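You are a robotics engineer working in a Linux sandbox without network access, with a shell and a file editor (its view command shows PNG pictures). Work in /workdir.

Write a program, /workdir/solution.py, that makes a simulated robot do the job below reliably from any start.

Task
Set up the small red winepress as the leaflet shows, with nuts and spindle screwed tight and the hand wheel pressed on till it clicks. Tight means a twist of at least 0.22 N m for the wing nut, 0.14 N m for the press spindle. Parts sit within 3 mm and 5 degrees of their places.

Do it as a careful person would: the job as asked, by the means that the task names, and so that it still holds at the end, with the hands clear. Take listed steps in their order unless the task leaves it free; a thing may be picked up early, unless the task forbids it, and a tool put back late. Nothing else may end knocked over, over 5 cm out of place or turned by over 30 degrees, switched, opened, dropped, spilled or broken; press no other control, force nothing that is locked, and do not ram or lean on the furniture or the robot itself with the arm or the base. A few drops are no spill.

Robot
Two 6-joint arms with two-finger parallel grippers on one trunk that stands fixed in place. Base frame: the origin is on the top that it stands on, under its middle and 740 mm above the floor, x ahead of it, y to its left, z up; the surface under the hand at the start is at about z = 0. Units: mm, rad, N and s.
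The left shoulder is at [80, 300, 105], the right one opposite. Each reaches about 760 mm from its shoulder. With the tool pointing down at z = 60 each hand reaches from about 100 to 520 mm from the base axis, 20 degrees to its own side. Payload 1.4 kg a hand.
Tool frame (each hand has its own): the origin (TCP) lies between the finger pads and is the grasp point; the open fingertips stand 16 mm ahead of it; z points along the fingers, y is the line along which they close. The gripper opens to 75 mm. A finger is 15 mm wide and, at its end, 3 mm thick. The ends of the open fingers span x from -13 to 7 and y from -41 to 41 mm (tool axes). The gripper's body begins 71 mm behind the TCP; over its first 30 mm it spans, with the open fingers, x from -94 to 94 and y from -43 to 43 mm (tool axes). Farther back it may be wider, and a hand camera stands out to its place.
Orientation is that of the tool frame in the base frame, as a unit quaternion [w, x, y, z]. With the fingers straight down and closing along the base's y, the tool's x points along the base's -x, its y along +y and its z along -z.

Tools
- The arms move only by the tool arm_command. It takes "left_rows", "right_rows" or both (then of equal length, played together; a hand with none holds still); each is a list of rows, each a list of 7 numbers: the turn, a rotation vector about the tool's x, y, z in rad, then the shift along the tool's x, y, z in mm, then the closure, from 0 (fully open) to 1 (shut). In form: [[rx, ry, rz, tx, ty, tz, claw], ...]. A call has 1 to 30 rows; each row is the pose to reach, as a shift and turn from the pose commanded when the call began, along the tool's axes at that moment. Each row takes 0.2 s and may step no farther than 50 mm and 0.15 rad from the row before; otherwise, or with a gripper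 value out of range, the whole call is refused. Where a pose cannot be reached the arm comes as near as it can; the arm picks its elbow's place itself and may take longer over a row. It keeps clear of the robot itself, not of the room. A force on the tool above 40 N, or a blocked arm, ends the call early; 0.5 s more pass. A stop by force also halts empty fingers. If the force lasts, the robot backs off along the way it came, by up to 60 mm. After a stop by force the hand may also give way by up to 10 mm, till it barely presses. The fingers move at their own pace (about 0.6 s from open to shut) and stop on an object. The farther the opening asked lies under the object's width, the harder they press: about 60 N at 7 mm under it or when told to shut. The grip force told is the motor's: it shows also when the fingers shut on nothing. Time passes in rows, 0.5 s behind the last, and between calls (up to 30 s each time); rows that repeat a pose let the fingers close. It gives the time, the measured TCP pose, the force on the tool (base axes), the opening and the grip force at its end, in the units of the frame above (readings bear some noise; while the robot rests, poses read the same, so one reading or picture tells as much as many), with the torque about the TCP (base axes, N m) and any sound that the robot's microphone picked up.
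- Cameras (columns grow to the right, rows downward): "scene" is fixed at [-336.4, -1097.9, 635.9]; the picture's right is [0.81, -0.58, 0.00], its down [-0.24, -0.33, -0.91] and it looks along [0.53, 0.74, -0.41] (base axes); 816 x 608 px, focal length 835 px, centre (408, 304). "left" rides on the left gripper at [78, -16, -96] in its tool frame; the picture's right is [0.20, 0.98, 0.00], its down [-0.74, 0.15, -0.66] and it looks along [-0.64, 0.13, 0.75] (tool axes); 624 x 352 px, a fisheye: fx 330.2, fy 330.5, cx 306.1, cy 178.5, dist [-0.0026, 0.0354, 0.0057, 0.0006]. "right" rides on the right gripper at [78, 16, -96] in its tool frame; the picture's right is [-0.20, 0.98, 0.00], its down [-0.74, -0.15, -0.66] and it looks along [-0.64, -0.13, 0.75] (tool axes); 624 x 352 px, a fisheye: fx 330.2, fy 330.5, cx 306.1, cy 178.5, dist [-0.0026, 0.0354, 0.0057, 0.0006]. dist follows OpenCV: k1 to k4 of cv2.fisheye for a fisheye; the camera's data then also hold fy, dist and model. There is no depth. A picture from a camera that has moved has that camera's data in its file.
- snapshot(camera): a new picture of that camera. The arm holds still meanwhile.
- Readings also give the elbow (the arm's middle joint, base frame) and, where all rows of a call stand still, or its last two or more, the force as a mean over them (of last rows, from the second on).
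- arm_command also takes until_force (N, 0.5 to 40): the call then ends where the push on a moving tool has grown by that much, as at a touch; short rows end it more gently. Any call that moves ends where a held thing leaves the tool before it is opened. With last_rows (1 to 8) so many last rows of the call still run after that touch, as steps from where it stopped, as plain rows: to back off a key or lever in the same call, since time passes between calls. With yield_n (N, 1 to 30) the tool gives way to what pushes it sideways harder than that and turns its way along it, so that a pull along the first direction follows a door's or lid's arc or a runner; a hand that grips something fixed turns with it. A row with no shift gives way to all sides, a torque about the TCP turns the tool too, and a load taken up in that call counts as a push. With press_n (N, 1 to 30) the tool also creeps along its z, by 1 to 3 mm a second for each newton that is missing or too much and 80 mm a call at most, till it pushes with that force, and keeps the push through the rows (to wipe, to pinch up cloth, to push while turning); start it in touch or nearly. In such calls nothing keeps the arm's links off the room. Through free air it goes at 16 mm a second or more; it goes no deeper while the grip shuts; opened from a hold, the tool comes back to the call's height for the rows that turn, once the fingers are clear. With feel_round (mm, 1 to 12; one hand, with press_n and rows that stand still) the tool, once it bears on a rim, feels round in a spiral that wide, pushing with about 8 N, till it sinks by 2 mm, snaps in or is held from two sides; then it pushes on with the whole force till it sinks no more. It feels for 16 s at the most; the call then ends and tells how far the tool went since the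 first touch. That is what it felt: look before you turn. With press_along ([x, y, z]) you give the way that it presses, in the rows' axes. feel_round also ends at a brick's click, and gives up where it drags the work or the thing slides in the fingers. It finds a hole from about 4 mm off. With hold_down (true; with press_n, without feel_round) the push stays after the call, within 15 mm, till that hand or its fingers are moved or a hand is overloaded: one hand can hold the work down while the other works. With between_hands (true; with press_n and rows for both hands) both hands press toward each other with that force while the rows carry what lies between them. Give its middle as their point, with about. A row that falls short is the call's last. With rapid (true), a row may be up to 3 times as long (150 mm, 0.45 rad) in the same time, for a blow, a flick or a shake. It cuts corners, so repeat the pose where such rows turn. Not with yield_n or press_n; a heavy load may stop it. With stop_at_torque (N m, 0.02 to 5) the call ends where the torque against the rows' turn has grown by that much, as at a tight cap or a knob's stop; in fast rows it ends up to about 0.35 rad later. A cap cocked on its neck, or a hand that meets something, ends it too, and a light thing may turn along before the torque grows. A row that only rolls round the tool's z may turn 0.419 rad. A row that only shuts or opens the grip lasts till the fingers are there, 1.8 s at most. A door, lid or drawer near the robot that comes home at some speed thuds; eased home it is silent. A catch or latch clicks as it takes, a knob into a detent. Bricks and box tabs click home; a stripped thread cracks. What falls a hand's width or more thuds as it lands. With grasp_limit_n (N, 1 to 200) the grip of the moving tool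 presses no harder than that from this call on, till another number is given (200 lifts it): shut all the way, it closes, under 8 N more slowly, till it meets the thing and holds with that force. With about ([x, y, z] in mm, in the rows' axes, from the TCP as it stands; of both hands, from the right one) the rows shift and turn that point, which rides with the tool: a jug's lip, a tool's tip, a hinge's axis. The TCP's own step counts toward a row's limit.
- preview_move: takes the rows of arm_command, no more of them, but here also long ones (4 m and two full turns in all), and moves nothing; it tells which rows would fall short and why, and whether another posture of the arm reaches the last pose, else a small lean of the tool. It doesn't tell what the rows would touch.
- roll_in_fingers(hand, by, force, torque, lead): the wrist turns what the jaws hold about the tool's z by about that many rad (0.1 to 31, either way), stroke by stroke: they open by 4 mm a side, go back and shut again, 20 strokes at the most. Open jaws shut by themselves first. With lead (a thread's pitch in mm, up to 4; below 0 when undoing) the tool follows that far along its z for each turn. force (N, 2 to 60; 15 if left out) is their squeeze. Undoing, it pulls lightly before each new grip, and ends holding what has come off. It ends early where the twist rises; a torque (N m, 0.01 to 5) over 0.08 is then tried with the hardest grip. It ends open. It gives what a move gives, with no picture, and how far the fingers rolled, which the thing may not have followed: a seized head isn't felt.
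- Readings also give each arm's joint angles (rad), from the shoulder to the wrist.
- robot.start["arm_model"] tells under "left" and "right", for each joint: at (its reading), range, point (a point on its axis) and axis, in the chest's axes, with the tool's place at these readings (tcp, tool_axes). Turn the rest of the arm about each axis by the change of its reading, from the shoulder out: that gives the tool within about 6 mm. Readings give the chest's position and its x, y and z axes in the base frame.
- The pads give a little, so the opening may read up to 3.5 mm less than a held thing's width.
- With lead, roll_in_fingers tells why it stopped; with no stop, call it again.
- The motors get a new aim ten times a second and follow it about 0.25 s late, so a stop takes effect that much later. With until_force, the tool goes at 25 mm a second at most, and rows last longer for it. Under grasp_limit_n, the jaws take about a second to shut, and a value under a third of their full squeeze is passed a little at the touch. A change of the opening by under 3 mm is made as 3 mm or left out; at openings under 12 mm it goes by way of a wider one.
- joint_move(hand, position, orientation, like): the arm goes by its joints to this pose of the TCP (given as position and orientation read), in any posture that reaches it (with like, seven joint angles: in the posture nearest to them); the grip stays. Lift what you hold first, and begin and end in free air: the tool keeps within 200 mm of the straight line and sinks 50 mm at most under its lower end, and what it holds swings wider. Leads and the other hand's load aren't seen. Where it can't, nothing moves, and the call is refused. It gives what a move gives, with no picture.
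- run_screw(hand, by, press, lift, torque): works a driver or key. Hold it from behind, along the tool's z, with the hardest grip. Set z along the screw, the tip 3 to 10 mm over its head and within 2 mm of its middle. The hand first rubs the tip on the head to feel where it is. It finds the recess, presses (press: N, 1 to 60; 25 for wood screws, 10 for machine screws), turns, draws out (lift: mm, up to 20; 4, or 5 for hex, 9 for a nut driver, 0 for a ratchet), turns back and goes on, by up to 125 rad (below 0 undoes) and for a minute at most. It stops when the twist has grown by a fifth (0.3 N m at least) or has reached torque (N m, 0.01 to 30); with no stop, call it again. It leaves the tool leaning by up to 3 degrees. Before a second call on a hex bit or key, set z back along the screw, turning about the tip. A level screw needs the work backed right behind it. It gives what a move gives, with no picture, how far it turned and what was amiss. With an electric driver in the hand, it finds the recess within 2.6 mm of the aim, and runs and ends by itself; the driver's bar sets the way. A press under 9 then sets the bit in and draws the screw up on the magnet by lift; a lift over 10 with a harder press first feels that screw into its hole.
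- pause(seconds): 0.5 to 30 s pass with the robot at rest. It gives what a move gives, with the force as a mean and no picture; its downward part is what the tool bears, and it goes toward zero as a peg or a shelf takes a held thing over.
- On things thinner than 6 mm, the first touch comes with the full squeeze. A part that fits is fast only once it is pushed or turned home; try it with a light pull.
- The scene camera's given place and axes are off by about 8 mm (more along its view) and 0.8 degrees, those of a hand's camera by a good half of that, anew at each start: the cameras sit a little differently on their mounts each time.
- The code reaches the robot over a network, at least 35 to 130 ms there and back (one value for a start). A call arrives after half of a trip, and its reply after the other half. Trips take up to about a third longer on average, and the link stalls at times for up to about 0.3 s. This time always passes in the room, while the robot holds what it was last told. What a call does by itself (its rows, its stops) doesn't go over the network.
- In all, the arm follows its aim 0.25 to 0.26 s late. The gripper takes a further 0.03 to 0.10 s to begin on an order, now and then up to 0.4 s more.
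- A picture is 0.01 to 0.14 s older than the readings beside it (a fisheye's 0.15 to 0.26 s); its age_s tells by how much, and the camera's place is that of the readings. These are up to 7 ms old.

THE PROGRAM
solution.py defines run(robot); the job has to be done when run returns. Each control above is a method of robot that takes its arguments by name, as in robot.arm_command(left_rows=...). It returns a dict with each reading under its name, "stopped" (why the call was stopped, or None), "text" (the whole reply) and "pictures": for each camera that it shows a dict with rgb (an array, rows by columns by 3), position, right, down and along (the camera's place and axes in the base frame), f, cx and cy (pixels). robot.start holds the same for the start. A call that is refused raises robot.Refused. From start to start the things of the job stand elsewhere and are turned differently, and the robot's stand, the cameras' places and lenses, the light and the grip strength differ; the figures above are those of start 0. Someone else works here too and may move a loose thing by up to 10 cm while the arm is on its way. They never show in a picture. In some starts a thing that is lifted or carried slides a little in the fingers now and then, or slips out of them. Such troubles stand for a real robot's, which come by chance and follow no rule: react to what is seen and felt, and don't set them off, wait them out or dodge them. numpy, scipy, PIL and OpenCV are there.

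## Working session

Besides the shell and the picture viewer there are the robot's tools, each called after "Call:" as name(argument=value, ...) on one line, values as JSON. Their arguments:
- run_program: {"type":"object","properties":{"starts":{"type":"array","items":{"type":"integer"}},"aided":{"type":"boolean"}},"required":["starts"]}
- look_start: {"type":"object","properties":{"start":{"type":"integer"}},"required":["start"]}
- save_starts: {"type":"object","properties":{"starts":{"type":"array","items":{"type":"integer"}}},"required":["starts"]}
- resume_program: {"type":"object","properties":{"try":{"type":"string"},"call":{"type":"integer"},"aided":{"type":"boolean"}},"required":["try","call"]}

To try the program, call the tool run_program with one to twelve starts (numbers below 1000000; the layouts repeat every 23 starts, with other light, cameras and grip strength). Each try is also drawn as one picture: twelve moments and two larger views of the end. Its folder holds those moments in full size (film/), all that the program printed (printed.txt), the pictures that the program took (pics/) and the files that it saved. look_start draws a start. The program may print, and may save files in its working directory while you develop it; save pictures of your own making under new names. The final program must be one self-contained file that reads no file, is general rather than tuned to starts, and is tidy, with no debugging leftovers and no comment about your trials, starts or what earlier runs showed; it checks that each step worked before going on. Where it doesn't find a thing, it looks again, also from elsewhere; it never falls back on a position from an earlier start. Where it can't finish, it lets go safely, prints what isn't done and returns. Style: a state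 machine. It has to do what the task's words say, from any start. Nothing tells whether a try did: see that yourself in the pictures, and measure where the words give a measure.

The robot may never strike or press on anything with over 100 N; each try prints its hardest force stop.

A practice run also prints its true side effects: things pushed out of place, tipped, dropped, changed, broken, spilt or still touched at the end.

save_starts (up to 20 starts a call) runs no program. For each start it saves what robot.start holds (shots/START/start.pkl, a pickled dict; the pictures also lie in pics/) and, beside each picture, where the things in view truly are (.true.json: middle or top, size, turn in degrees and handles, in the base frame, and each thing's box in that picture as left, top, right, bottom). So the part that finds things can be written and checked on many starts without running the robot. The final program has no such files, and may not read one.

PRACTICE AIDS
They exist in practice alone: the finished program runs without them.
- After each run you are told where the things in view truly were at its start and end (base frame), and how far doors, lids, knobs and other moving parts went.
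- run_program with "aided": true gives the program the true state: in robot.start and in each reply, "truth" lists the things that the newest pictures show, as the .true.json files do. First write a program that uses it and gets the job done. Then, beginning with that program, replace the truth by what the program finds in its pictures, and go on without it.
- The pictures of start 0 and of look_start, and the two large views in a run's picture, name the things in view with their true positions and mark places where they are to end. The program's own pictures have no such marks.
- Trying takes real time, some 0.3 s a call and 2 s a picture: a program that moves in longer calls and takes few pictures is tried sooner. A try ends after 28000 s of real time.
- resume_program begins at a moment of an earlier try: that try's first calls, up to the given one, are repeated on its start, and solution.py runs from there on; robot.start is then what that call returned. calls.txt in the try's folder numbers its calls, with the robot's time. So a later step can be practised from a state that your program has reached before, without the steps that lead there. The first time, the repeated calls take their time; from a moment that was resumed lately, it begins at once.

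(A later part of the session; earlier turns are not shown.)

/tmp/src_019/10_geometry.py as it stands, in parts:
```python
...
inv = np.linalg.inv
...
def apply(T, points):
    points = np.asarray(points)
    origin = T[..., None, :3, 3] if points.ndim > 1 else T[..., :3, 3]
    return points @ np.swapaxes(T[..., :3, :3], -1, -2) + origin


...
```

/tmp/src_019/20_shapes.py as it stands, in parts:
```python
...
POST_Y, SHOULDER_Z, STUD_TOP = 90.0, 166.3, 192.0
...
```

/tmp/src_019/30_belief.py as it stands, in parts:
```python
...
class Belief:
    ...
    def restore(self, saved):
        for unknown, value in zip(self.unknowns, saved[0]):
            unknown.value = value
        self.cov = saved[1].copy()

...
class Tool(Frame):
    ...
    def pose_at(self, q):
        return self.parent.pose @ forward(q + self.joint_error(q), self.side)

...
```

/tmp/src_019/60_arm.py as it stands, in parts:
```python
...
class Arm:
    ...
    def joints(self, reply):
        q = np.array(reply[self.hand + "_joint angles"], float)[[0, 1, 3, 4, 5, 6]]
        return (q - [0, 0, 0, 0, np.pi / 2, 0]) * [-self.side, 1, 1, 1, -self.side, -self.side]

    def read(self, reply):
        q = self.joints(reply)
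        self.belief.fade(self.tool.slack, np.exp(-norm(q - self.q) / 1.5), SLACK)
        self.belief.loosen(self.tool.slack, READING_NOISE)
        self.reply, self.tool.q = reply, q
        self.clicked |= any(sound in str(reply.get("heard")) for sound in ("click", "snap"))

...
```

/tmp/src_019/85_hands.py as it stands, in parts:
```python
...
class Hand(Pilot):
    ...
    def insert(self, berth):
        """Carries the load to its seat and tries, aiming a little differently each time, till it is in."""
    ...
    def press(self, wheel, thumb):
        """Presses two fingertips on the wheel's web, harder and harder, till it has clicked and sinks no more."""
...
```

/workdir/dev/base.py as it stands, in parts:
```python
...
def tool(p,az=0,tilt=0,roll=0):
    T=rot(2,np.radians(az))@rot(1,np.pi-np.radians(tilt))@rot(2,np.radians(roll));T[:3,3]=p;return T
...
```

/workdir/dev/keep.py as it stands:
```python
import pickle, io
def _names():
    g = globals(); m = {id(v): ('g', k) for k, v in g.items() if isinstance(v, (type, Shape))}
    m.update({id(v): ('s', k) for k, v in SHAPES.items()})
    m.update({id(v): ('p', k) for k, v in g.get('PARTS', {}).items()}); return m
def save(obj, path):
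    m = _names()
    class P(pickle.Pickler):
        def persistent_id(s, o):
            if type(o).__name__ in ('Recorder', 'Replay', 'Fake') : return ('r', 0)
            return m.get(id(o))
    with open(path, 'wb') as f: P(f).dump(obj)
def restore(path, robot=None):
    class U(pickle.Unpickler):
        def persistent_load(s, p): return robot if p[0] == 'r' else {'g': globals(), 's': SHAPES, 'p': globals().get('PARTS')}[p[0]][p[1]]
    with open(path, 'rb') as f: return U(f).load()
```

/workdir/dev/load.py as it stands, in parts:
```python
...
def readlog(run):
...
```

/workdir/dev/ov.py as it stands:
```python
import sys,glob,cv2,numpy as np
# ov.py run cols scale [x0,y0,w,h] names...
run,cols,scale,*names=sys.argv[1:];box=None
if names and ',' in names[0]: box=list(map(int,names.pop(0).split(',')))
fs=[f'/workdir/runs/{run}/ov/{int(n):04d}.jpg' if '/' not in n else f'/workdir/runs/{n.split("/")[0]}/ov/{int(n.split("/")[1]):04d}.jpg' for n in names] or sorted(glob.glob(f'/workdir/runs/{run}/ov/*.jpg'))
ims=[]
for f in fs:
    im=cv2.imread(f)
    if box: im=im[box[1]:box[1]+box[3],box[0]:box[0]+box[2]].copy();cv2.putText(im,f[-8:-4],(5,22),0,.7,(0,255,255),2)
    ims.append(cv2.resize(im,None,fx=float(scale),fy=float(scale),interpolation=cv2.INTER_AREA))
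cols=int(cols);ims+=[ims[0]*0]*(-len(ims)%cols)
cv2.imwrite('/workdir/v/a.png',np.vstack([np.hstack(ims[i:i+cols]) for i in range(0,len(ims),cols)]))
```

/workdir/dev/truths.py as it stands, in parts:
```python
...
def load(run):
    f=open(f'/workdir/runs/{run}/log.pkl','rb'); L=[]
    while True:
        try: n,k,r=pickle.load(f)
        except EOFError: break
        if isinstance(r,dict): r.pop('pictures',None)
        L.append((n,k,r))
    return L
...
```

View /workdir/v/a.png

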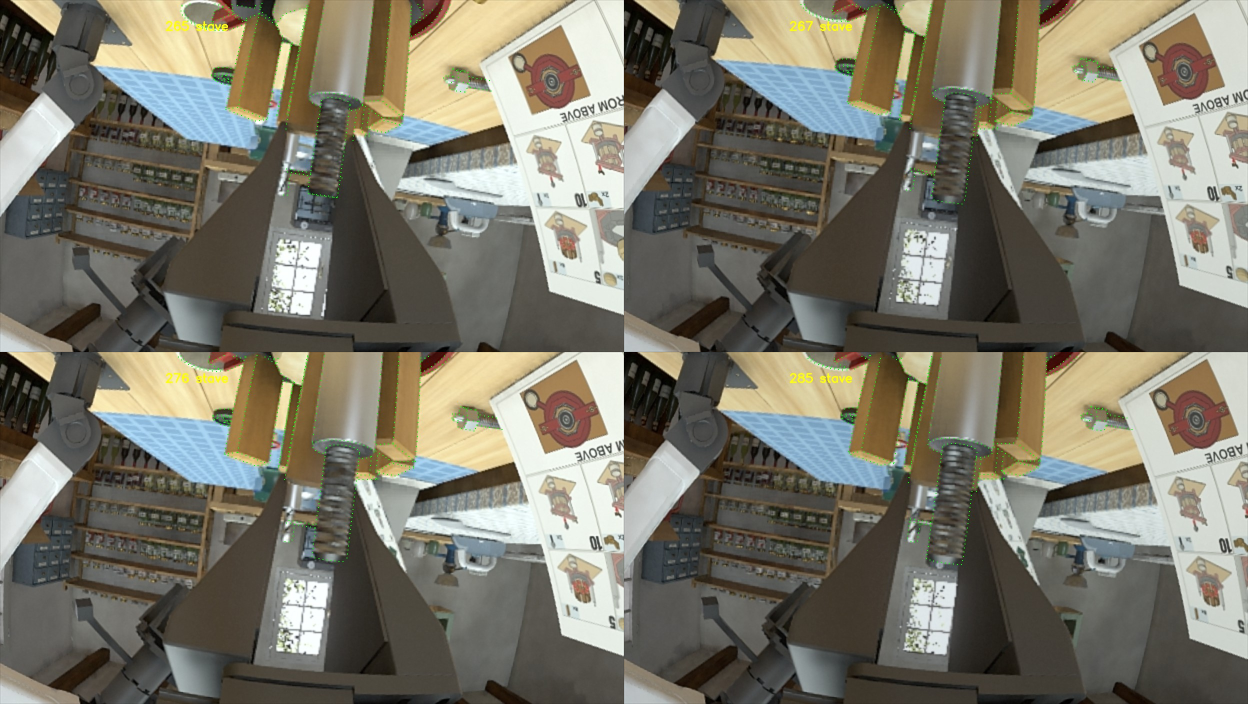

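```bash
cd /workdir && export OMP_NUM_THREADS=1 OPENBLAS_NUM_THREADS=1 && sed -n '/^FINGER/,$p' src/20_shapes.py; cat > dev/z4.py <<'E'
exec(open('/workdir/dev/load.py').read())
run='019_start10'
job,state,_,_=restore(f'/workdir/runs/{run}/ck/0251.pkl')
sc=job.scene;arm=sc.arms[0]
stud=apply(sc.press.pose,np.array([[0,POST_Y,STUD_TOP],[0,-POST_Y,STUD_TOP]]))
print(stud)
for i,(n,k,r) in enumerate(readlog(run)):
    if i>356: break
    if i>=263 and isinstance(r,dict) and n=='arm_command':
        T=arm.tool.pose_at(arm.joints(r));print(i,apply(inv(T),stud[0]),r['left_force'],r['left_ft_torque'])
E
python3 dev/z4.py | head -50
```

```text
FINGER_SECTIONS = ((-71, -65, -8, 4.5, 25), (-60, -65, 7, 5, 25), (-51, -64.8, 6.5, 3.35, 24.4),
                   (-10.5, -28.8, 6.5, 0.8, 7.6), (16, -5.1, 6.5, -0.1, 2.9))


def make_finger(side, sections, grown=0.0):
    """Sections along the tool's z give the finger's back, front, inner and outer faces."""
    rings = np.array([[(front + grown, outer + grown, z), (0.6 * back if z < 16 else back, outer + grown, z),
                       (back - grown, inner - grown, z), (front + grown, inner - grown, z)]
                      for z, back, front, inner, outer in sections], float) * [1, side, 1]
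    rings[-1, :, 2] += grown
    return Shape().loft(rings[:, ::side], unseen=(0,))


FINGERS = {side: make_finger(side, FINGER_SECTIONS[2:]) for side in (1, -1)}
THICK_FINGERS = {side: make_finger(side, FINGER_SECTIONS, 1.5) for side in (1, -1)}
GRIPPER_BODY = Shape().box(45, 70, -100, -62, (-36, 0))


def gripper_triangles(opening):
    fingers = [THICK_FINGERS[side].triangles + [0, side * opening / 2, 0] for side in (1, -1)]
    return np.concatenate([GRIPPER_BODY.triangles, *fingers])


def make_finger_balls():
    """Balls (x, y, z, radius) on the faces of the finger on the +y side, with the gripper shut."""
    sections = np.array(FINGER_SECTIONS)
    balls = []
    for z in (16, 10, 3, -4, -11, -20, -30, -40, -51, -61, -70):
        _, _, front, inner, outer = (np.interp(z, sections[:, 0], column) for column in sections.T)
        back = np.interp(z, (-68, -10.5, 16), (-94, -28.8, -5))
        for x in np.linspace(back, front, int((front - back) / 11) + 2):
            balls += [(x, y, z, max(0, -z) / 30) for y in (inner, outer)]
    return np.array(balls)


FINGER_BALLS = make_finger_balls()
HAND_BALLS = np.array([(x, y, -80, 17) for x in (-76, -44, -12) for y in (-30, 0, 30)]
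                      + [(-44, 0, z, 38) for z in (-110, -140, -170)] + [(20, 0, -118, 14), (50, 0, -108, 14)])
CAMERA_BALL = np.array([82, -16, -101, 23])
LINK_BALLS = {1: np.array([(0, 0, z, 48) for z in (130, 200, 264)]),
              2: np.array([(-30, 0, 25, 48)] + [(-60, 0, z, 36) for z in (70, 115, 160, 205)]),
              3: np.array([(0, 0, 0, 48), (-30, 0, 40, 42), (-58, 0, 74, 42)])}
UPPER_ARM = Shape().tube(0, 57, -40, 280)
STAND = Shape().tube(0, 52, 0, 800)
for base_y in (-300, 300):
    STAND.tube(0, 58, 0, 150, (60, base_y)).brick(38, 102, 0, 10, (50, base_y))
[[ 355.51  -21.25  192.23]
 [ 357.94 -201.24  192.  ]]
263 [-125.82  -49.32    7.33] [-0.9, 1.0, -1.3] [0.04, -0.01, -0.01]
264 [ 15.68  -1.5  -31.54] [0.0, 0.9, 3.5] [0.08, 0.09, 0.0]
266 [ 19.63  -2.25 -38.28] [-0.2, 0.4, 4.6] [0.03, 0.05, -0.02]
268 [ 18.33  -2.44 -37.28] [0.0, 0.1, 1.2] [0.0, 0.01, 0.01]
269 [ 18.72  -2.76 -36.21] [-0.1, -0.6, 2.5] [0.0, 0.01, -0.01]
270 [ 18.44  -1.92 -36.8 ] [-1.6, 0.2, 1.7] [-0.05, -0.03, -0.02]
271 [ 18.73  -1.91 -37.47] [-0.9, -0.2, 2.2] [-0.03, -0.01, -0.02]
272 [ 17.92  -2.01 -40.65] [-0.1, 0.3, 7.4] [0.02, -0.01, -0.02]
273 [ 19.69  -2.03 -39.97] [-0.4, -0.6, 2.0] [-0.02, 0.03, 0.02]
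274 [ 19.39  -1.45 -41.1 ] [-1.2, 0.2, 0.2] [-0.06, -0.04, 0.01]
275 [ 20.07  -2.19 -41.32] [-1.3, -0.3, 2.6] [-0.06, -0.01, -0.02]
277 [ 20.18  -3.57 -40.22] [-2.0, 0.6, 3.5] [-0.1, -0.05, -0.05]
278 [ 18.47  -4.08 -39.03] [-0.1, -0.5, 3.6] [-0.05, -0.02, 0.0]
279 [ 19.09  -4.25 -38.75] [0.9, -0.8, 5.1] [-0.03, -0.04, -0.01]
280 [ 18.78  -4.22 -38.75] [0.5, -0.7, 5.9] [-0.03, -0.05, -0.03]
281 [ 18.44  -3.07 -42.83] [-0.8, -0.6, 9.4] [0.0, 0.0, 0.02]
282 [ 19.89  -2.39 -43.79] [-1.0, 0.1, 3.3] [-0.06, -0.02, -0.06]
283 [ 20.05  -3.59 -43.02] [-1.5, 0.4, 2.3] [-0.02, 0.03, -0.05]
284 [ 19.86  -5.67 -42.63] [-1.8, -0.1, 5.0] [-0.09, 0.02, -0.01]
286 [ 17.99  -6.25 -39.3 ] [-0.2, -1.2, 6.0] [-0.06, 0.01, 0.01]
287 [ 16.82  -5.89 -38.41] [-0.5, -0.7, 5.4] [-0.08, 0.04, 0.01]
288 [ 17.33  -6.99 -38.89] [0.0, 0.3, 6.5] [-0.06, 0.01, -0.03]
289 [ 16.21  -6.65 -37.71] [-1.3, 0.2, 5.2] [-0.07, 0.03, -0.06]
290 [ 16.84  -6.69 -41.29] [-1.3, 0.7, 8.4] [-0.08, -0.02, 0.03]
291 [ 17.41  -6.8  -41.49] [-1.1, 1.4, 3.3] [0.01, 0.01, -0.01]
292 [ 17.71  -7.21 -41.89] [-1.3, 0.8, 3.3] [-0.07, 0.02, -0.01]
293 [ 16.92  -5.93 -40.08] [-0.7, -0.5, 7.4] [-0.12, -0.04, -0.06]
295 [ 15.43  -5.98 -37.66] [-1.3, -0.3, 6.8] [-0.04, -0.04, 0.01]
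296 [ 15.54  -5.58 -37.25] [-0.1, 0.7, 6.4] [-0.09, -0.04, -0.04]
297 [ 15.1   -5.5  -37.11] [0.4, -1.5, 9.0] [0.01, 0.01, -0.05]
298 [ 14.61  -5.82 -36.97] [-0.5, 0.6, 6.1] [-0.08, -0.05, -0.01]
299 [ 14.67  -4.64 -40.23] [-1.3, -0.5, 11.0] [-0.03, -0.01, 0.02]
300 [ 16.07  -4.91 -39.87] [-0.3, -0.4, 7.0] [-0.01, 0.01, -0.03]
301 [ 15.72  -5.2  -40.08] [-1.9, 0.7, 5.1] [-0.05, 0.02, 0.0]
302 [ 17.59  -6.96 -41.36] [-0.5, 0.5, 7.4] [-0.04, -0.03, -0.02]
304 [ 18.76  -5.69 -41.76] [-0.3, -0.4, 8.0] [-0.04, 0.0, 0.01]
305 [ 18.16  -5.93 -41.85] [1.1, -0.9, 10.8] [0.0, 0.0, 0.0]
306 [ 18.3   -5.44 -40.99] [-1.7, 0.0, 7.5] [-0.03, 0.0, 0.01]
307 [ 17.95  -6.19 -41.52] [0.8, -2.5, 9.6] [-0.07, 0.0, -0.02]
308 [ 17.74  -4.15 -46.56] [-1.1, -0.9, 10.8] [-0.07, 0.04, 0.0]
309 [ 19.82  -5.26 -46.18] [-1.2, 0.0, 8.1] [0.03, 0.0, 0.0]
310 [ 19.82  -5.26 -46.18] [-0.7, -0.4, 7.0] [-0.01, -0.01, 0.01]
311 [ 16.91  -6.14 -42.85] [-1.3, -0.7, 10.3] [-0.15, 0.01, 0.02]
313 [ 12.25  -7.21 -36.7 ] [-1.4, 0.1, 8.2] [-0.07, 0.01, 0.01]
314 [ 12.74  -6.72 -36.18] [-0.3, -1.0, 8.7] [-0.05, 0.01, -0.02]
315 [ 11.45  -6.59 -36.1 ] [-0.7, -0.7, 8.9] [-0.02, -0.02, -0.01]
316 [ 11.38  -7.14 -35.89] [-0.6, -0.8, 9.8] [-0.06, -0.02, 0.01]
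317 [ 10.71  -6.62 -37.05] [-0.4, 0.5, 15.2] [-0.03, 0.05, -0.01]
```

```bash
cd /workdir && for r in 019_start4 019_start6 019_start8 019_start12 019_start2 019_start10 019_start14; do echo == $r; grep -B2 -A1 "SEARCH stave\|SEARCH ring" runs/$r/dev.txt | grep "examine\|locate" | cut -c1-150 | head -24; done
```

```text
== 019_start4
[302]  locate stave True [366.96  97.13   6.  ] z axis [ 0.99 -0.12  0.  ] ([366.0, 107.0, 6.0], 83.0, 90)
[307]  examine stave sup 0.62 moved (0.0 0.1 0.0 | -0.0 0.0 0.0) tool (1.0 -1.2 0.3 | 0.1 0.1 0.1)
[316]  locate rack True [292.21 233.72  12.85] z axis [0. 0. 1.] None
[342]  examine stave sup 0.87 moved (0.0 0.4 0.9 | 0.2 0.0 0.0) tool (-0.6 -0.6 0.1 | 0.1 -0.1 -0.1)
[356]  locate stave True [401.87  98.19   6.  ] z axis [ 0.99 -0.14  0.  ] ([399.0, 109.0, 6.0], -116.0, 90)
[360]  examine stave sup 0.81 moved (-0.0 0.3 -2.1 | -0.1 0.0 0.0) tool (0.2 0.6 -1.1 | -0.1 0.1 0.1)
[374]  locate stave True [346.16 107.22   6.  ] z axis [ 0.99 -0.12  0.  ] ([345.0, 118.0, 6.0], -179.0, 90)
[377]  examine stave sup 0.85 moved (-0.0 1.5 -1.4 | 0.0 -0.0 -0.0) tool (0.0 -0.5 0.4 | -0.0 -0.1 0.0)
[391]  locate stave True [407.64 111.03   6.  ] z axis [ 0.99 -0.15  0.  ] ([405.0, 121.0, 6.0], 92.0, 90)
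[394]  examine stave sup 0.89 moved (-0.0 0.1 -0.5 | 0.2 0.0 0.0) tool (-0.4 -1.4 0.1 | 0.2 -0.2 0.3)
[406]  locate stave True [410.68 134.25   6.  ] z axis [ 1.   -0.06  0.  ] ([408.0, 145.0, 6.0], 98.0, 90)
== 019_start6
[258]  examine stave sup 0.56 moved (-8.0 -3.3 -0.1 | -0.1 -0.1 1.6) tool (-0.4 -0.2 -0.3 | -0.0 0.0 0.0)
[266]  locate rack True [255.5  200.85  12.85] z axis [0. 0. 1.] None
[270]  examine stave sup 0.26 moved (-0.0 -0.0 -0.0 | 0.0 -0.0 -0.0) tool (3.2 -0.6 2.6 | 0.3 0.2 -0.1)
[278]  locate stave False [281.09 188.19  50.74] z axis [-0.  0.  1.] ([282.0, 184.0, 51.0], -91.0, 6)
[282]  examine stave sup 0.49 moved (1.2 3.6 -0.1 | -0.0 -0.4 -3.0) tool (-0.2 0.7 0.1 | 0.0 -0.4 0.1)
[284]  examine stave sup 0.21 moved (0.0 -0.3 0.0 | -0.0 -0.0 0.0) tool (0.5 0.8 -2.4 | -0.3 0.1 -0.1)
[292]  locate stave False [284.77 187.09  50.64] z axis [0.   0.01 1.  ] ([282.0, 180.0, 51.0], -91.0, 0)
== 019_start8
[70]  examine ring sup 0.04 moved (0.0 0.0 -0.0 | 0.0 0.0 0.0) tool (-1.7 -0.5 0.3 | 0.1 -0.2 0.0)
[77]  locate ring True [543.21 201.52  11.  ] z axis [0. 0. 1.] ([542.0, 201.0, 11.0], -83.0, 0)
[142]  locate stave True [374.39  86.83   6.  ] z axis [-1.    0.04  0.  ] ([374.0, 88.0, 6.0], -93.0, 90)
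[312]  examine stave sup 0.58 moved (0.3 -0.1 -0.0 | 0.0 0.0 0.1) tool (-0.4 -0.1 -0.1 | 0.1 0.1 -0.1)
[319]  locate rack True [340.85 228.05  12.85] z axis [0. 0. 1.] None
[390]  examine stave sup 0.98 moved (0.0 -0.3 -0.3 | 0.2 -0.0 0.0) tool (-0.4 2.1 -0.1 | 0.0 -0.3 -0.3)
[402]  locate stave True [388.99  93.14   6.  ] z axis [ 1.   -0.05  0.  ] ([389.0, 94.0, 6.0], -140.0, 90)
[405]  examine stave sup 1.02 moved (-0.0 0.6 -1.5 | 0.1 0.0 0.0) tool (0.3 -0.1 0.5 | -0.1 0.0 0.1)
[417]  locate stave True [360.61  93.44   6.  ] z axis [ 1.   -0.09  0.  ] ([361.0, 95.0, 6.0], -4.0, 90)
[420]  examine stave sup 0.88 moved (0.0 0.7 -0.4 | -0.1 0.0 0.0) tool (-0.1 0.3 -0.1 | -0.1 -0.1 0.1)
[432]  locate stave True [392.42  95.19   6.  ] z axis [ 0.99 -0.11  0.  ] ([393.0, 97.0, 6.0], -179.0, 90)
[436]  examine stave sup 1.07 moved (0.0 0.8 -0.0 | 0.0 -0.0 -0.0) tool (1.8 -0.4 0.4 | -0.0 -0.1 -0.3)
[448]  locate stave True [397.87 106.79   6.  ] z axis [ 0.99 -0.15  0.  ] ([398.0, 107.0, 6.0], 41.0, 90)
== 019_start12
[70]  examine ring sup 0.04 moved (0.0 0.0 0.0 | 0.0 0.0 -0.0) tool (-2.8 -2.3 -0.1 | 0.4 -0.3 -0.2)
[77]  locate ring True [554.83 212.26  11.  ] z axis [0. 0. 1.] ([565.0, 196.0, 11.0], -84.0, 0)
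[190]  examine stave sup 0.24 moved (0.0 0.0 -0.0 | -0.0 0.0 -0.0) tool (-1.3 0.2 -0.5 | -0.2 0.1 0.2)
[198]  locate rack False [312.47 226.99  12.82] z axis [-0. -0.  1.] None
[341]  examine stave sup 0.34 moved (0.0 -0.0 -0.0 | 0.0 -0.0 0.0) tool (-1.0 -0.2 0.3 | 0.1 -0.1 -0.2)
[354]  locate rack True [255.   109.17  12.85] z axis [0. 0. 1.] None
[357]  examine stave sup 0.19 moved (0.0 -0.0 -0.0 | 0.0 0.0 0.0) tool (0.2 -0.1 0.6 | 0.0 0.1 -0.2)
[364]  locate stave False [271.1  140.94  50.95] z axis [-0.  0.  1.] ([230.0, 110.0, 51.0], -64.0, 0)
[368]  examine stave sup 0.18 moved (-0.0 -0.0 -0.0 | 0.0 -0.0 0.0) tool (0.4 -0.1 0.3 | 0.0 0.1 -0.1)
[376]  locate stave False [271.22 141.32  50.95] z axis [-0.  0.  1.] ([230.0, 110.0, 51.0], -64.0, 0)
[457]  examine stave sup 0.45 moved (0.0 0.0 -0.0 | 0.0 -0.0 0.0) tool (0.1 -0.0 0.5 | 0.0 0.0 0.0)
[465]  locate stave False [200.1  152.31  50.9 ] z axis [ 0. -0.  1.] ([214.0, 146.0, 51.0], -64.0, 6)
[469]  examine stave sup 0.36 moved (0.0 -0.0 -0.0 | 0.0 -0.0 -0.0) tool (0.8 0.3 0.3 | 0.0 0.0 0.0)
[477]  locate stave False [200.1  152.31  50.9 ] z axis [ 0. -0.  1.] ([214.0, 146.0, 51.0], -64.0, 6)
[536]  examine stave sup 0.33 moved (-0.0 -0.0 -0.0 | 0.0 0.0 0.0) tool (-0.1 -0.6 -0.2 | 0.1 0.0 -0.2)
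[538]  examine stave sup 0.22 moved (-0.0 -0.0 -0.0 | 0.0 0.0 0.0) tool (0.3 0.4 0.2 | -0.1 -0.0 0.1)
[545]  locate stave False [200.15 152.29  50.9 ] z axis [ 0. -0.  1.] ([213.0, 148.0, 51.0], -64.0, 4)
[630]  examine stave sup 1.05 moved (-0.0 -3.1 3.1 | -0.6 0.0 0.0) tool (-0.5 -1.6 0.2 | 0.3 -0.1 0.1)
[641]  locate stave True [401.55 181.32   6.  ] z axis [-0.26  0.97  0.  ] ([413.0, 172.0, 6.0], 171.0, 90)
[645]  examine stave sup 0.97 moved (-0.0 0.2 -0.1 | 0.1 -0.0 0.0) tool (1.8 0.1 -0.2 | 0.0 0.2 -0.2)
[656]  locate stave True [462.16 202.26   6.  ] z axis [-0.11  0.99  0.  ] ([473.0, 190.0, 6.0], 125.0, 90)
[659]  examine stave sup 0.84 moved (0.0 0.6 -1.1 | 0.2 0.0 -0.0) tool (-1.0 -0.3 -1.5 | 0.1 -0.3 0.0)
[670]  locate stave True [450.36 217.26   6.  ] z axis [-0.01  1.    0.  ] ([463.0, 205.0, 6.0], -99.0, 90)
[674]  examine stave sup 1.04 moved (0.0 1.4 1.4 | -0.4 -0.0 0.0) tool (1.4 0.7 0.3 | -0.2 0.1 0.1)
== 019_start2
[165]  locate stave False [402.7  498.68 301.36] z axis [-0.48 -0.26  0.84] ([265.0, 544.0, 51.0], -93.0, 0)
== 019_start10
== 019_start14
```

```bash
cd /workdir && python3 dev/ov.py 019_start6 2 0.5 258 270 282 284 019_start12/190 019_start12/341 019_start4/307 019_start8/312; sed -n '/^\[187\]/,/^\[230\]/p' runs/019_start12/dev.txt | cut -c1-170 | head -40;  sed -n '/^\[325\]/,/^\[385\]/p' runs/019_start12/dev.txt | cut -c1-170 | head -50
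```

```text
[187]  examine stave sup 0.88 moved (-0.3 -2.5 -1.1 | -1.0 -0.1 -0.1) tool (-0.7 -0.2 -0.4 | 0.1 -0.1 -0.1)
[187]   sits (-0.0 -0.0 0.0 | -0.0 -0.0 -0.0) ([400.0, -111.0, 101.0], 0.0, 0)
[187] ADVANCE stave t 467 real 657 cpu 69
[187] CHOOSE stave t 467 real 657 cpu 69
[187]  plan stave right cost 2.8 w 12 pitch 40 spot False seat (-33.5 33.5 0.0 | 0.0 0.0 135.0)
[187] FETCH stave t 467 real 658 cpu 71
[190]  examine stave sup 0.24 moved (0.0 0.0 -0.0 | -0.0 0.0 -0.0) tool (-1.3 0.2 -0.5 | -0.2 0.1 0.2)
[190] SEARCH stave t 477 real 668 cpu 73
[198]  locate rack False [312.47 226.99  12.82] z axis [-0. -0.  1.] None
[254]  locate rack True [295.77 186.12  12.85] z axis [0. 0. 1.] None
[254] CHOOSE stave t 601 real 776 cpu 77
[254]  plan stave right cost 1.9 w 12 pitch 35 spot False seat (-33.5 33.5 0.0 | 0.0 0.0 135.0)
[254] FETCH stave t 601 real 779 cpu 79
[257]  examine stave sup 0.91 moved (0.4 -0.2 -0.0 | 0.0 -0.0 0.3) tool (0.5 0.4 0.6 | 0.1 0.1 -0.1)
[259]  examine stave sup 0.92 moved (-0.1 -0.4 -0.0 | 0.0 0.0 -0.2) tool (-0.6 0.4 -0.7 | -0.1 -0.0 0.0)
[265]  examine stave sup 0.97 moved (-0.2 -0.1 -0.6 | 0.0 0.2 -0.4) tool (0.7 1.1 -1.2 | -0.2 0.0 0.0)
[265]   took True right open 11.2 w 12 pitch 35 grip 57.1
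[265] INSERT stave t 629 real 805 cpu 82
[267]  examine stave sup 0.99 moved (0.1 -0.7 0.4 | -0.6 -0.0 0.2) tool (0.8 -1.2 -1.3 | 0.4 0.2 0.3)
[269]  examine stave sup 1.01 moved (0.0 -0.1 0.1 | -0.1 0.0 -0.0) tool (0.4 -0.1 0.0 | 0.1 0.1 0.1)
[270]   lined (-0.1 -0.0 25.5 | 0.0 -0.0 -0.1) want (0.0 0.0 25.5 | 0.0 0.0 0.0) F [1.2 0.  0.6]
[271]   guided (1.7 0.3 21.3 | 0.7 -0.6 -0.3) want (0.0 0.0 16.0 | 0.0 0.0 0.0) F [-0.8 -0.5  2.9] open 10.9
[271]   try_seat False [0. 0.]
[275]  examine stave sup 1.00 moved (0.1 0.2 -0.0 | 0.2 -0.0 0.0) tool (-0.2 -0.1 -0.1 | 0.1 -0.0 0.0)
[279]   lined (0.1 -0.4 25.3 | -0.0 -0.2 0.1) want (-1.2 1.1 25.5 | 0.0 0.0 0.0) F [-1.9 -0.1 -0.9]
[280]   guided (-0.9 2.4 22.1 | 0.7 -0.5 0.0) want (-1.2 1.1 16.0 | 0.0 0.0 0.0) F [0.3 0.4 4. ] open 10.9
[280]   try_seat False [-1.18  1.08]
[284]  examine stave sup 0.98 moved (0.1 -0.1 0.1 | -0.1 -0.0 0.0) tool (-0.7 1.9 1.0 | -0.3 -0.0 -0.4)
[285]   lined (-0.0 -2.1 25.3 | -0.0 0.1 -0.0) want (0.2 -2.3 25.5 | 0.0 0.0 0.0) F [0.9 0.6 0.5]
[286]   guided (-0.6 -1.8 12.4 | -0.3 0.2 0.3) want (0.2 -2.3 16.0 | 0.0 0.0 0.0) F [-0.6  1.   0.4] open 10.9
[287]   guided (-0.4 -1.8 1.6 | -0.2 0.1 0.1) want (-0.6 -1.8 3.0 | 0.0 0.0 0.0) F [1.9 0.7 0.5] open 10.9
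[287]   try_seat True [ 0.2  -2.25]
[289]   let go
[289] CHECK stave t 698 real 901 cpu 87
[291]  examine stave sup 0.99 moved (-0.1 -1.2 -2.8 | -0.8 0.2 -0.2) tool (0.3 -1.3 -0.3 | 0.2 -0.0 0.1)
[291]   sits (-0.0 0.0 -0.0 | -0.0 0.0 -0.0) ([386.0, -144.0, 101.0], -45.0, 0)
[291] ADVANCE stave t 700 real 905 cpu 88
[291] CHOOSE stave t 700 real 905 cpu 88
[291]  plan stave left cost 1.4 w 12 pitch 35 spot False seat (33.5 33.5 0.0 | 0.0 0.0 45.0)
[291] FETCH stave t 700 real 907 cpu 90
```

View /workdir/v/a.png

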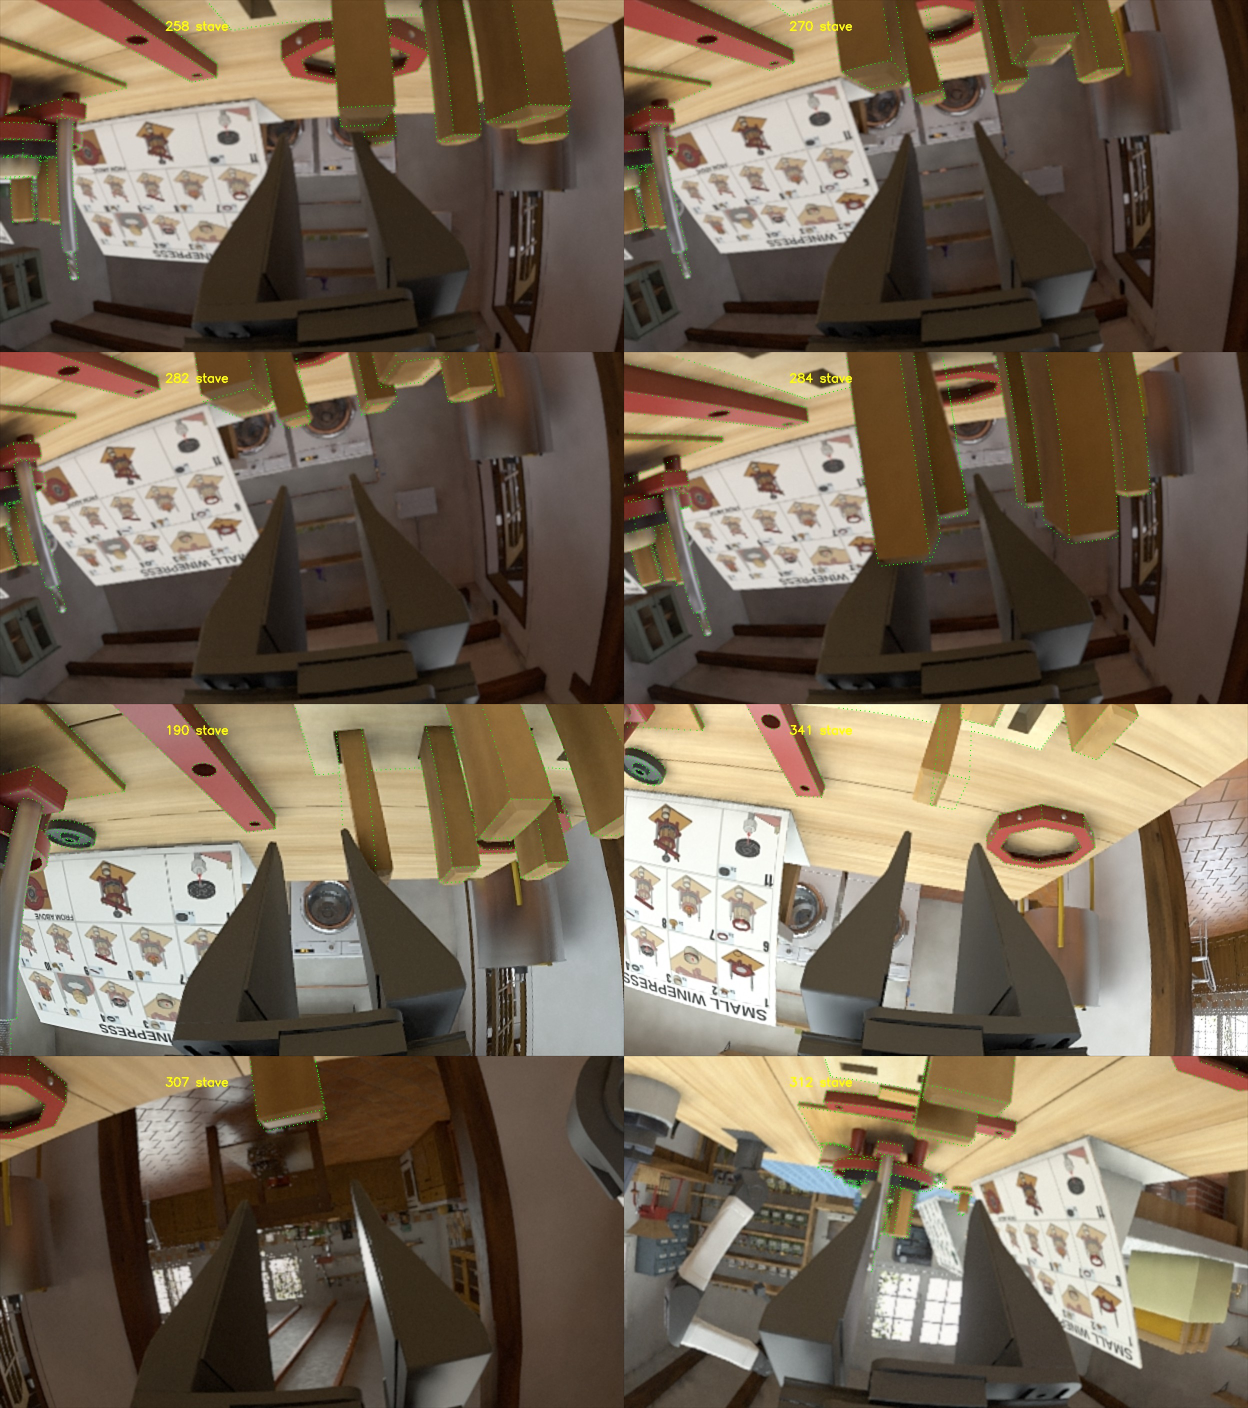

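```bash
cd /workdir && export OMP_NUM_THREADS=1 OPENBLAS_NUM_THREADS=1 && cat dev/moved.py dev/truths.py; python3 dev/moved.py 019_start12 019_start6 | cut -c1-200 | head -90
```

```text
"""things whose true place jumped while they were on the table and no hand was near"""
import sys; sys.path.insert(0,'/workdir/dev')
from truths import *
for run in sys.argv[1:]:
    L=load(run); last={}; out=[]
    for i,(n,k,r) in enumerate(L):
        if not isinstance(r,dict): continue
        by={}
        for t in r.get('truth') or []: by.setdefault(t['name'].split()[-1],[]).append(np.array(t['centre']))
        for kind,v in by.items():
            for c in v:
                old=last.setdefault(kind,set())
                if tuple(c) in old: continue
                if old and np.linalg.norm(np.array(list(old))-c,axis=1).min()>6 and c[2]<56 and i>30 and 'left_position' in r:
                    d=min(np.linalg.norm(np.array(r[h+'_position'])-c) for h in('left','right'))
                    if d>(75 if kind in('ring','hoop','yoke') else 45): out.append(f'[{i}] {kind} {c} hand {d:.0f}')
                old.add(tuple(c))
    print(run,out)
"""dev/truths.py RUN kind : true poses of a kind over time (changes only)"""
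import pickle,sys,numpy as np
def load(run):
    f=open(f'/workdir/runs/{run}/log.pkl','rb'); L=[]
    while True:
        try: n,k,r=pickle.load(f)
        except EOFError: break
        if isinstance(r,dict): r.pop('pictures',None)
        L.append((n,k,r))
    return L
if __name__=='__main__':
    L=load(sys.argv[1])
    for kind in sys.argv[2:]:
        last=None
        for i,(n,k,r) in enumerate(L):
            if isinstance(r,dict):
                T=[(t['centre'],t['yaw'],t['tilt']) for t in r.get('truth',[]) if kind in t['name']]
                if T and T!=last: print(kind,i,T); last=T
019_start12 ['[69] ring [565. 196.  11.] hand 88', '[197] stave [276. 241.  51.] hand 145', '[197] stave [277. 198.  51.] hand 113', '[197] stave [279. 155.  51.] hand 92', '[197] stave [335. 196.  51
019_start6 ['[552] nut [ 312. -465.    8.] hand 102', '[582] nut [ 184. -487.    8.] hand 59', '[597] nut [ 244. -486.    8.] hand 57']
```

View /workdir/runs/019_start12/film.png

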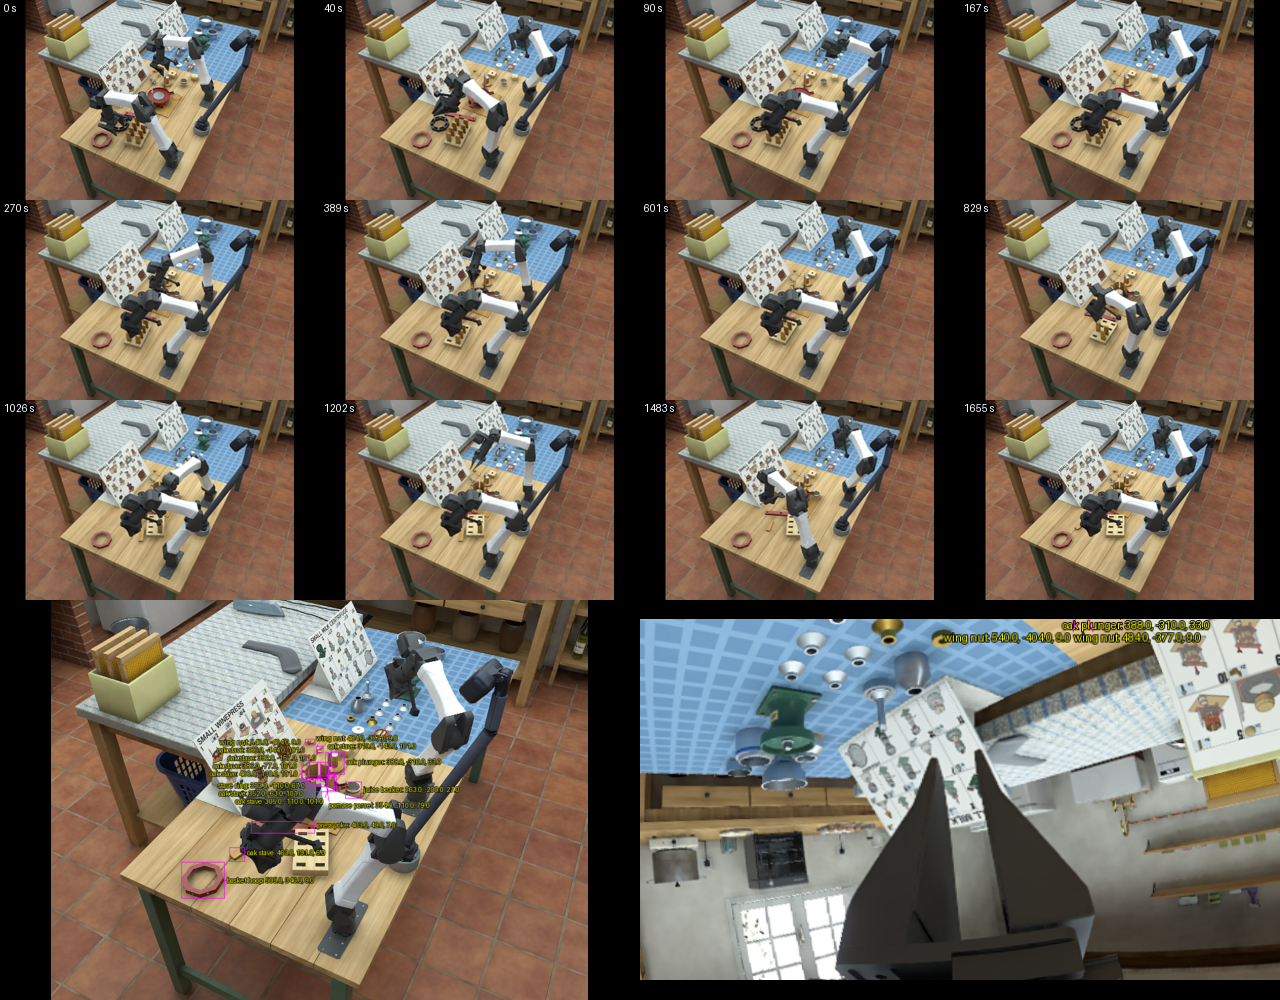

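```bash
cd /workdir && export OMP_NUM_THREADS=1 OPENBLAS_NUM_THREADS=1 && cat > dev/z5.py <<'E'
import sys; sys.path.insert(0,'/workdir/dev')
from truths import *
run,a,b,kind=sys.argv[1],int(sys.argv[2]),int(sys.argv[3]),sys.argv[4]
L=load(run);last=None
for i,(n,k,r) in enumerate(L):
    if a<=i<=b and isinstance(r,dict):
        h='left' if 'left_rows' in k or k.get('hand')=='left' or k.get('camera')=='left' else 'right'
        T=[(*map(int,t['centre']),int(t['yaw']),t['tilt']) for t in r.get('truth',[]) if kind in t['name'] and t['centre'][2]<90]
        print(i,n[:4],h[0],len(k.get(h+'_rows',[])),r[h+'_position'],'F',r[h+'_force'],r.get('heard') or '',T if T!=last else '');last=T
E
python3 dev/z5.py 019_start12 186 199 "oak stave" | cut -c1-260;  python3 dev/z5.py 019_start12 337 357 "oak stave" | cut -c1-260; python3 dev/z5.py 019_start6 255 259 "oak stave" | cut -c1-260; sed -n '/^\[255\]/,/^\[258\]/p' runs/019_start6/dev.txt
```

```text
186 arm_ r 9 [401.3, -116.5, 189.6] F [-1.9, 0.3, -0.4]  [(287, 280, 51, -82, 0), (294, 237, 51, -82, 0), (300, 195, 51, -82, 0), (351, 245, 51, -82, 0), (357, 203, 51, -82, 0), (363, 160, 51, -82, 0)]
[255]  examine stave sup 1.08 moved (1.0 -0.8 -1.2 | -1.0 0.0 -0.7) tool (-0.3 0.8 -0.3 | -0.0 0.0 -0.1)
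[255]   sits (0.0 0.0 0.0 | -0.0 0.0 -0.0) ([386.0, -194.0, 101.0], 135.0, 0)
[255] ADVANCE stave t 614 real 832 cpu 92
[255] CHOOSE stave t 614 real 832 cpu 92
[255]  plan stave right cost 2.7 w 12 pitch 50 spot False seat (0.0 47.4 0.0 | 0.0 0.0 90.0)
[255] FETCH stave t 614 real 835 cpu 94
[258]  examine stave sup 0.56 moved (-8.0 -3.3 -0.1 | -0.1 -0.1 1.6) tool (-0.4 -0.2 -0.3 | -0.0 0.0 0.0)Traceback (most recent call last):
  File "/workdir/dev/z5.py", line 9, in <module>
    print(i,n[:4],h[0],len(k.get(h+'_rows',[])),r[h+'_position'],'F',r[h+'_force'],r.get('heard') or '',T if T!=last else '');last=T
                                                ~^^^^^^^^^^^^^^^
KeyError: 'right_position'
Traceback (most recent call last):
  File "/workdir/dev/z5.py", line 9, in <module>
    print(i,n[:4],h[0],len(k.get(h+'_rows',[])),r[h+'_position'],'F',r[h+'_force'],r.get('heard') or '',T if T!=last else '');last=T
                                                ~^^^^^^^^^^^^^^^
KeyError: 'right_position'
Traceback (most recent call last):
  File "/workdir/dev/z5.py", line 9, in <module>
    print(i,n[:4],h[0],len(k.get(h+'_rows',[])),r[h+'_position'],'F',r[h+'_force'],r.get('heard') or '',T if T!=last else '');last=T
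                                                ~^^^^^^^^^^^^^^^
KeyError: 'right_position'
```

```bash
cd /workdir && export OMP_NUM_THREADS=1 OPENBLAS_NUM_THREADS=1 && sed -i "s/if a<=i<=b and isinstance(r,dict):/if a<=i<=b and isinstance(r,dict) and n!='snapshot':/" dev/z5.py
python3 dev/z5.py 019_start12 186 199 "oak stave" | cut -c1-260;  python3 dev/z5.py 019_start12 337 357 "oak stave" | cut -c1-260; python3 dev/z5.py 019_start6 255 259 "oak stave" | cut -c1-260
```

```text
186 arm_ r 9 [401.3, -116.5, 189.6] F [-1.9, 0.3, -0.4]  [(287, 280, 51, -82, 0), (294, 237, 51, -82, 0), (300, 195, 51, -82, 0), (351, 245, 51, -82, 0), (357, 203, 51, -82, 0), (363, 160, 51, -82, 0)]
188 arm_ r 2 [401.3, -116.5, 189.8] F [-0.3, -0.1, -0.3]  
189 arm_ r 26 [355.0, 132.1, 92.6] F [-0.5, 0.7, 0.4]  [(287, 280, 51, -82, 0), (294, 237, 51, -82, 0), (300, 195, 51, -82, 0), (351, 245, 51, -82, 0), (357, 203, 51, -82, 0), (363, 164, 51, -82, 5)]
191 arm_ r 25 [229.3, -416.3, 286.7] F [0.6, 0.3, 1.7]  
192 arm_ l 2 [227.8, 413.2, 286.6] F [0.4, -1.1, -0.6]  
193 arm_ l 13 [300.1, 264.3, 152.3] F [0.9, -0.2, 0.9]  
195 arm_ l 19 [333.3, 313.6, 128.7] F [0.1, 0.6, 0.4]  
197 arm_ l 21 [276.8, 125.7, 138.2] F [-0.5, 0.7, -1.1]  [(276, 241, 51, -88, 0), (277, 198, 51, -88, 0), (279, 155, 51, -88, 0), (335, 196, 51, -88, 6), (337, 158, 51, -88, 1), (338, 113, 51, -88, 0)]
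199 arm_ l 2 [276.8, 125.6, 138.3] F [0.0, 0.4, -0.2]  [(276, 241, 51, -88, 0), (277, 198, 51, -88, 0), (279, 155, 51, -88, 0), (335, 196, 51, -88, 6), (337, 156, 51, -88, 1), (338, 113, 51, -88, 0)]
338 arm_ r 15 [229.8, -416.9, 287.9] F [0.4, 0.4, 0.2]  [(276, 241, 51, -88, 0), (277, 198, 51, -88, 0), (335, 196, 51, -88, 6)]
339 arm_ l 2 [227.7, 414.8, 287.6] F [0.0, -0.4, 0.3]  
340 arm_ l 13 [332.5, 188.2, 148.0] F [-0.9, 0.4, 0.1]  
342 arm_ l 2 [332.7, 188.0, 147.5] F [0.1, 0.1, -0.2]  
343 arm_ l 13 [284.5, 183.4, 163.2] F [-1.3, -0.1, -0.9]  
345 arm_ l 23 [326.9, 290.0, 109.0] F [0.3, -0.1, 0.2]  
347 arm_ l 23 [245.0, 100.7, 143.2] F [-0.1, 3.0, 0.0]  [(237, 92, 80, -62, 21), (286, 115, 82, -61, 25)]
348 arm_ l 2 [244.7, 100.5, 143.2] F [0.2, 2.9, -0.1]  [(237, 92, 80, -62, 21), (285, 115, 82, -62, 25)]
349 arm_ l 10 [296.9, 158.9, 169.1] F [1.7, -0.1, 0.9]  [(214, 146, 51, -64, 6), (230, 110, 51, -64, 0), (308, 209, 6, -92, 90)]
351 arm_ l 17 [330.2, 291.1, 111.2] F [0.5, -1.1, 0.3]  
353 arm_ l 28 [210.6, 187.1, 143.3] F [0.5, 1.2, 0.4]  
355 arm_ l 2 [210.7, 187.6, 143.4] F [0.2, -0.9, 1.0]  
356 arm_ l 9 [274.4, 112.9, 146.1] F [0.7, 0.8, -0.4]  
256 arm_ r 2 [386.9, -194.3, 197.6] F [-0.4, -0.1, 0.3]  [(225, 224, 51, -91, 0), (224, 181, 51, -91, 0), (284, 267, 51, -91, 0), (283, 224, 51, -91, 0), (282, 181, 51, -91, 0)]
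257 arm_ r 27 [272.4, 170.6, 105.8] F [0.6, -2.1, 0.0]  [(225, 225, 51, -91, 0), (224, 182, 51, -91, 0), (284, 267, 51, -91, 0), (283, 224, 51, -91, 0), (282, 184, 51, -91, 7)]
259 arm_ r 26 [228.1, -415.4, 289.3] F [0.9, 0.6, 0.5]  [(225, 225, 51, -91, 0), (224, 182, 51, -91, 0), (284, 267, 51, -91, 0), (283, 224, 51, -91, 0), (282, 184, 51, -91, 6)]
```

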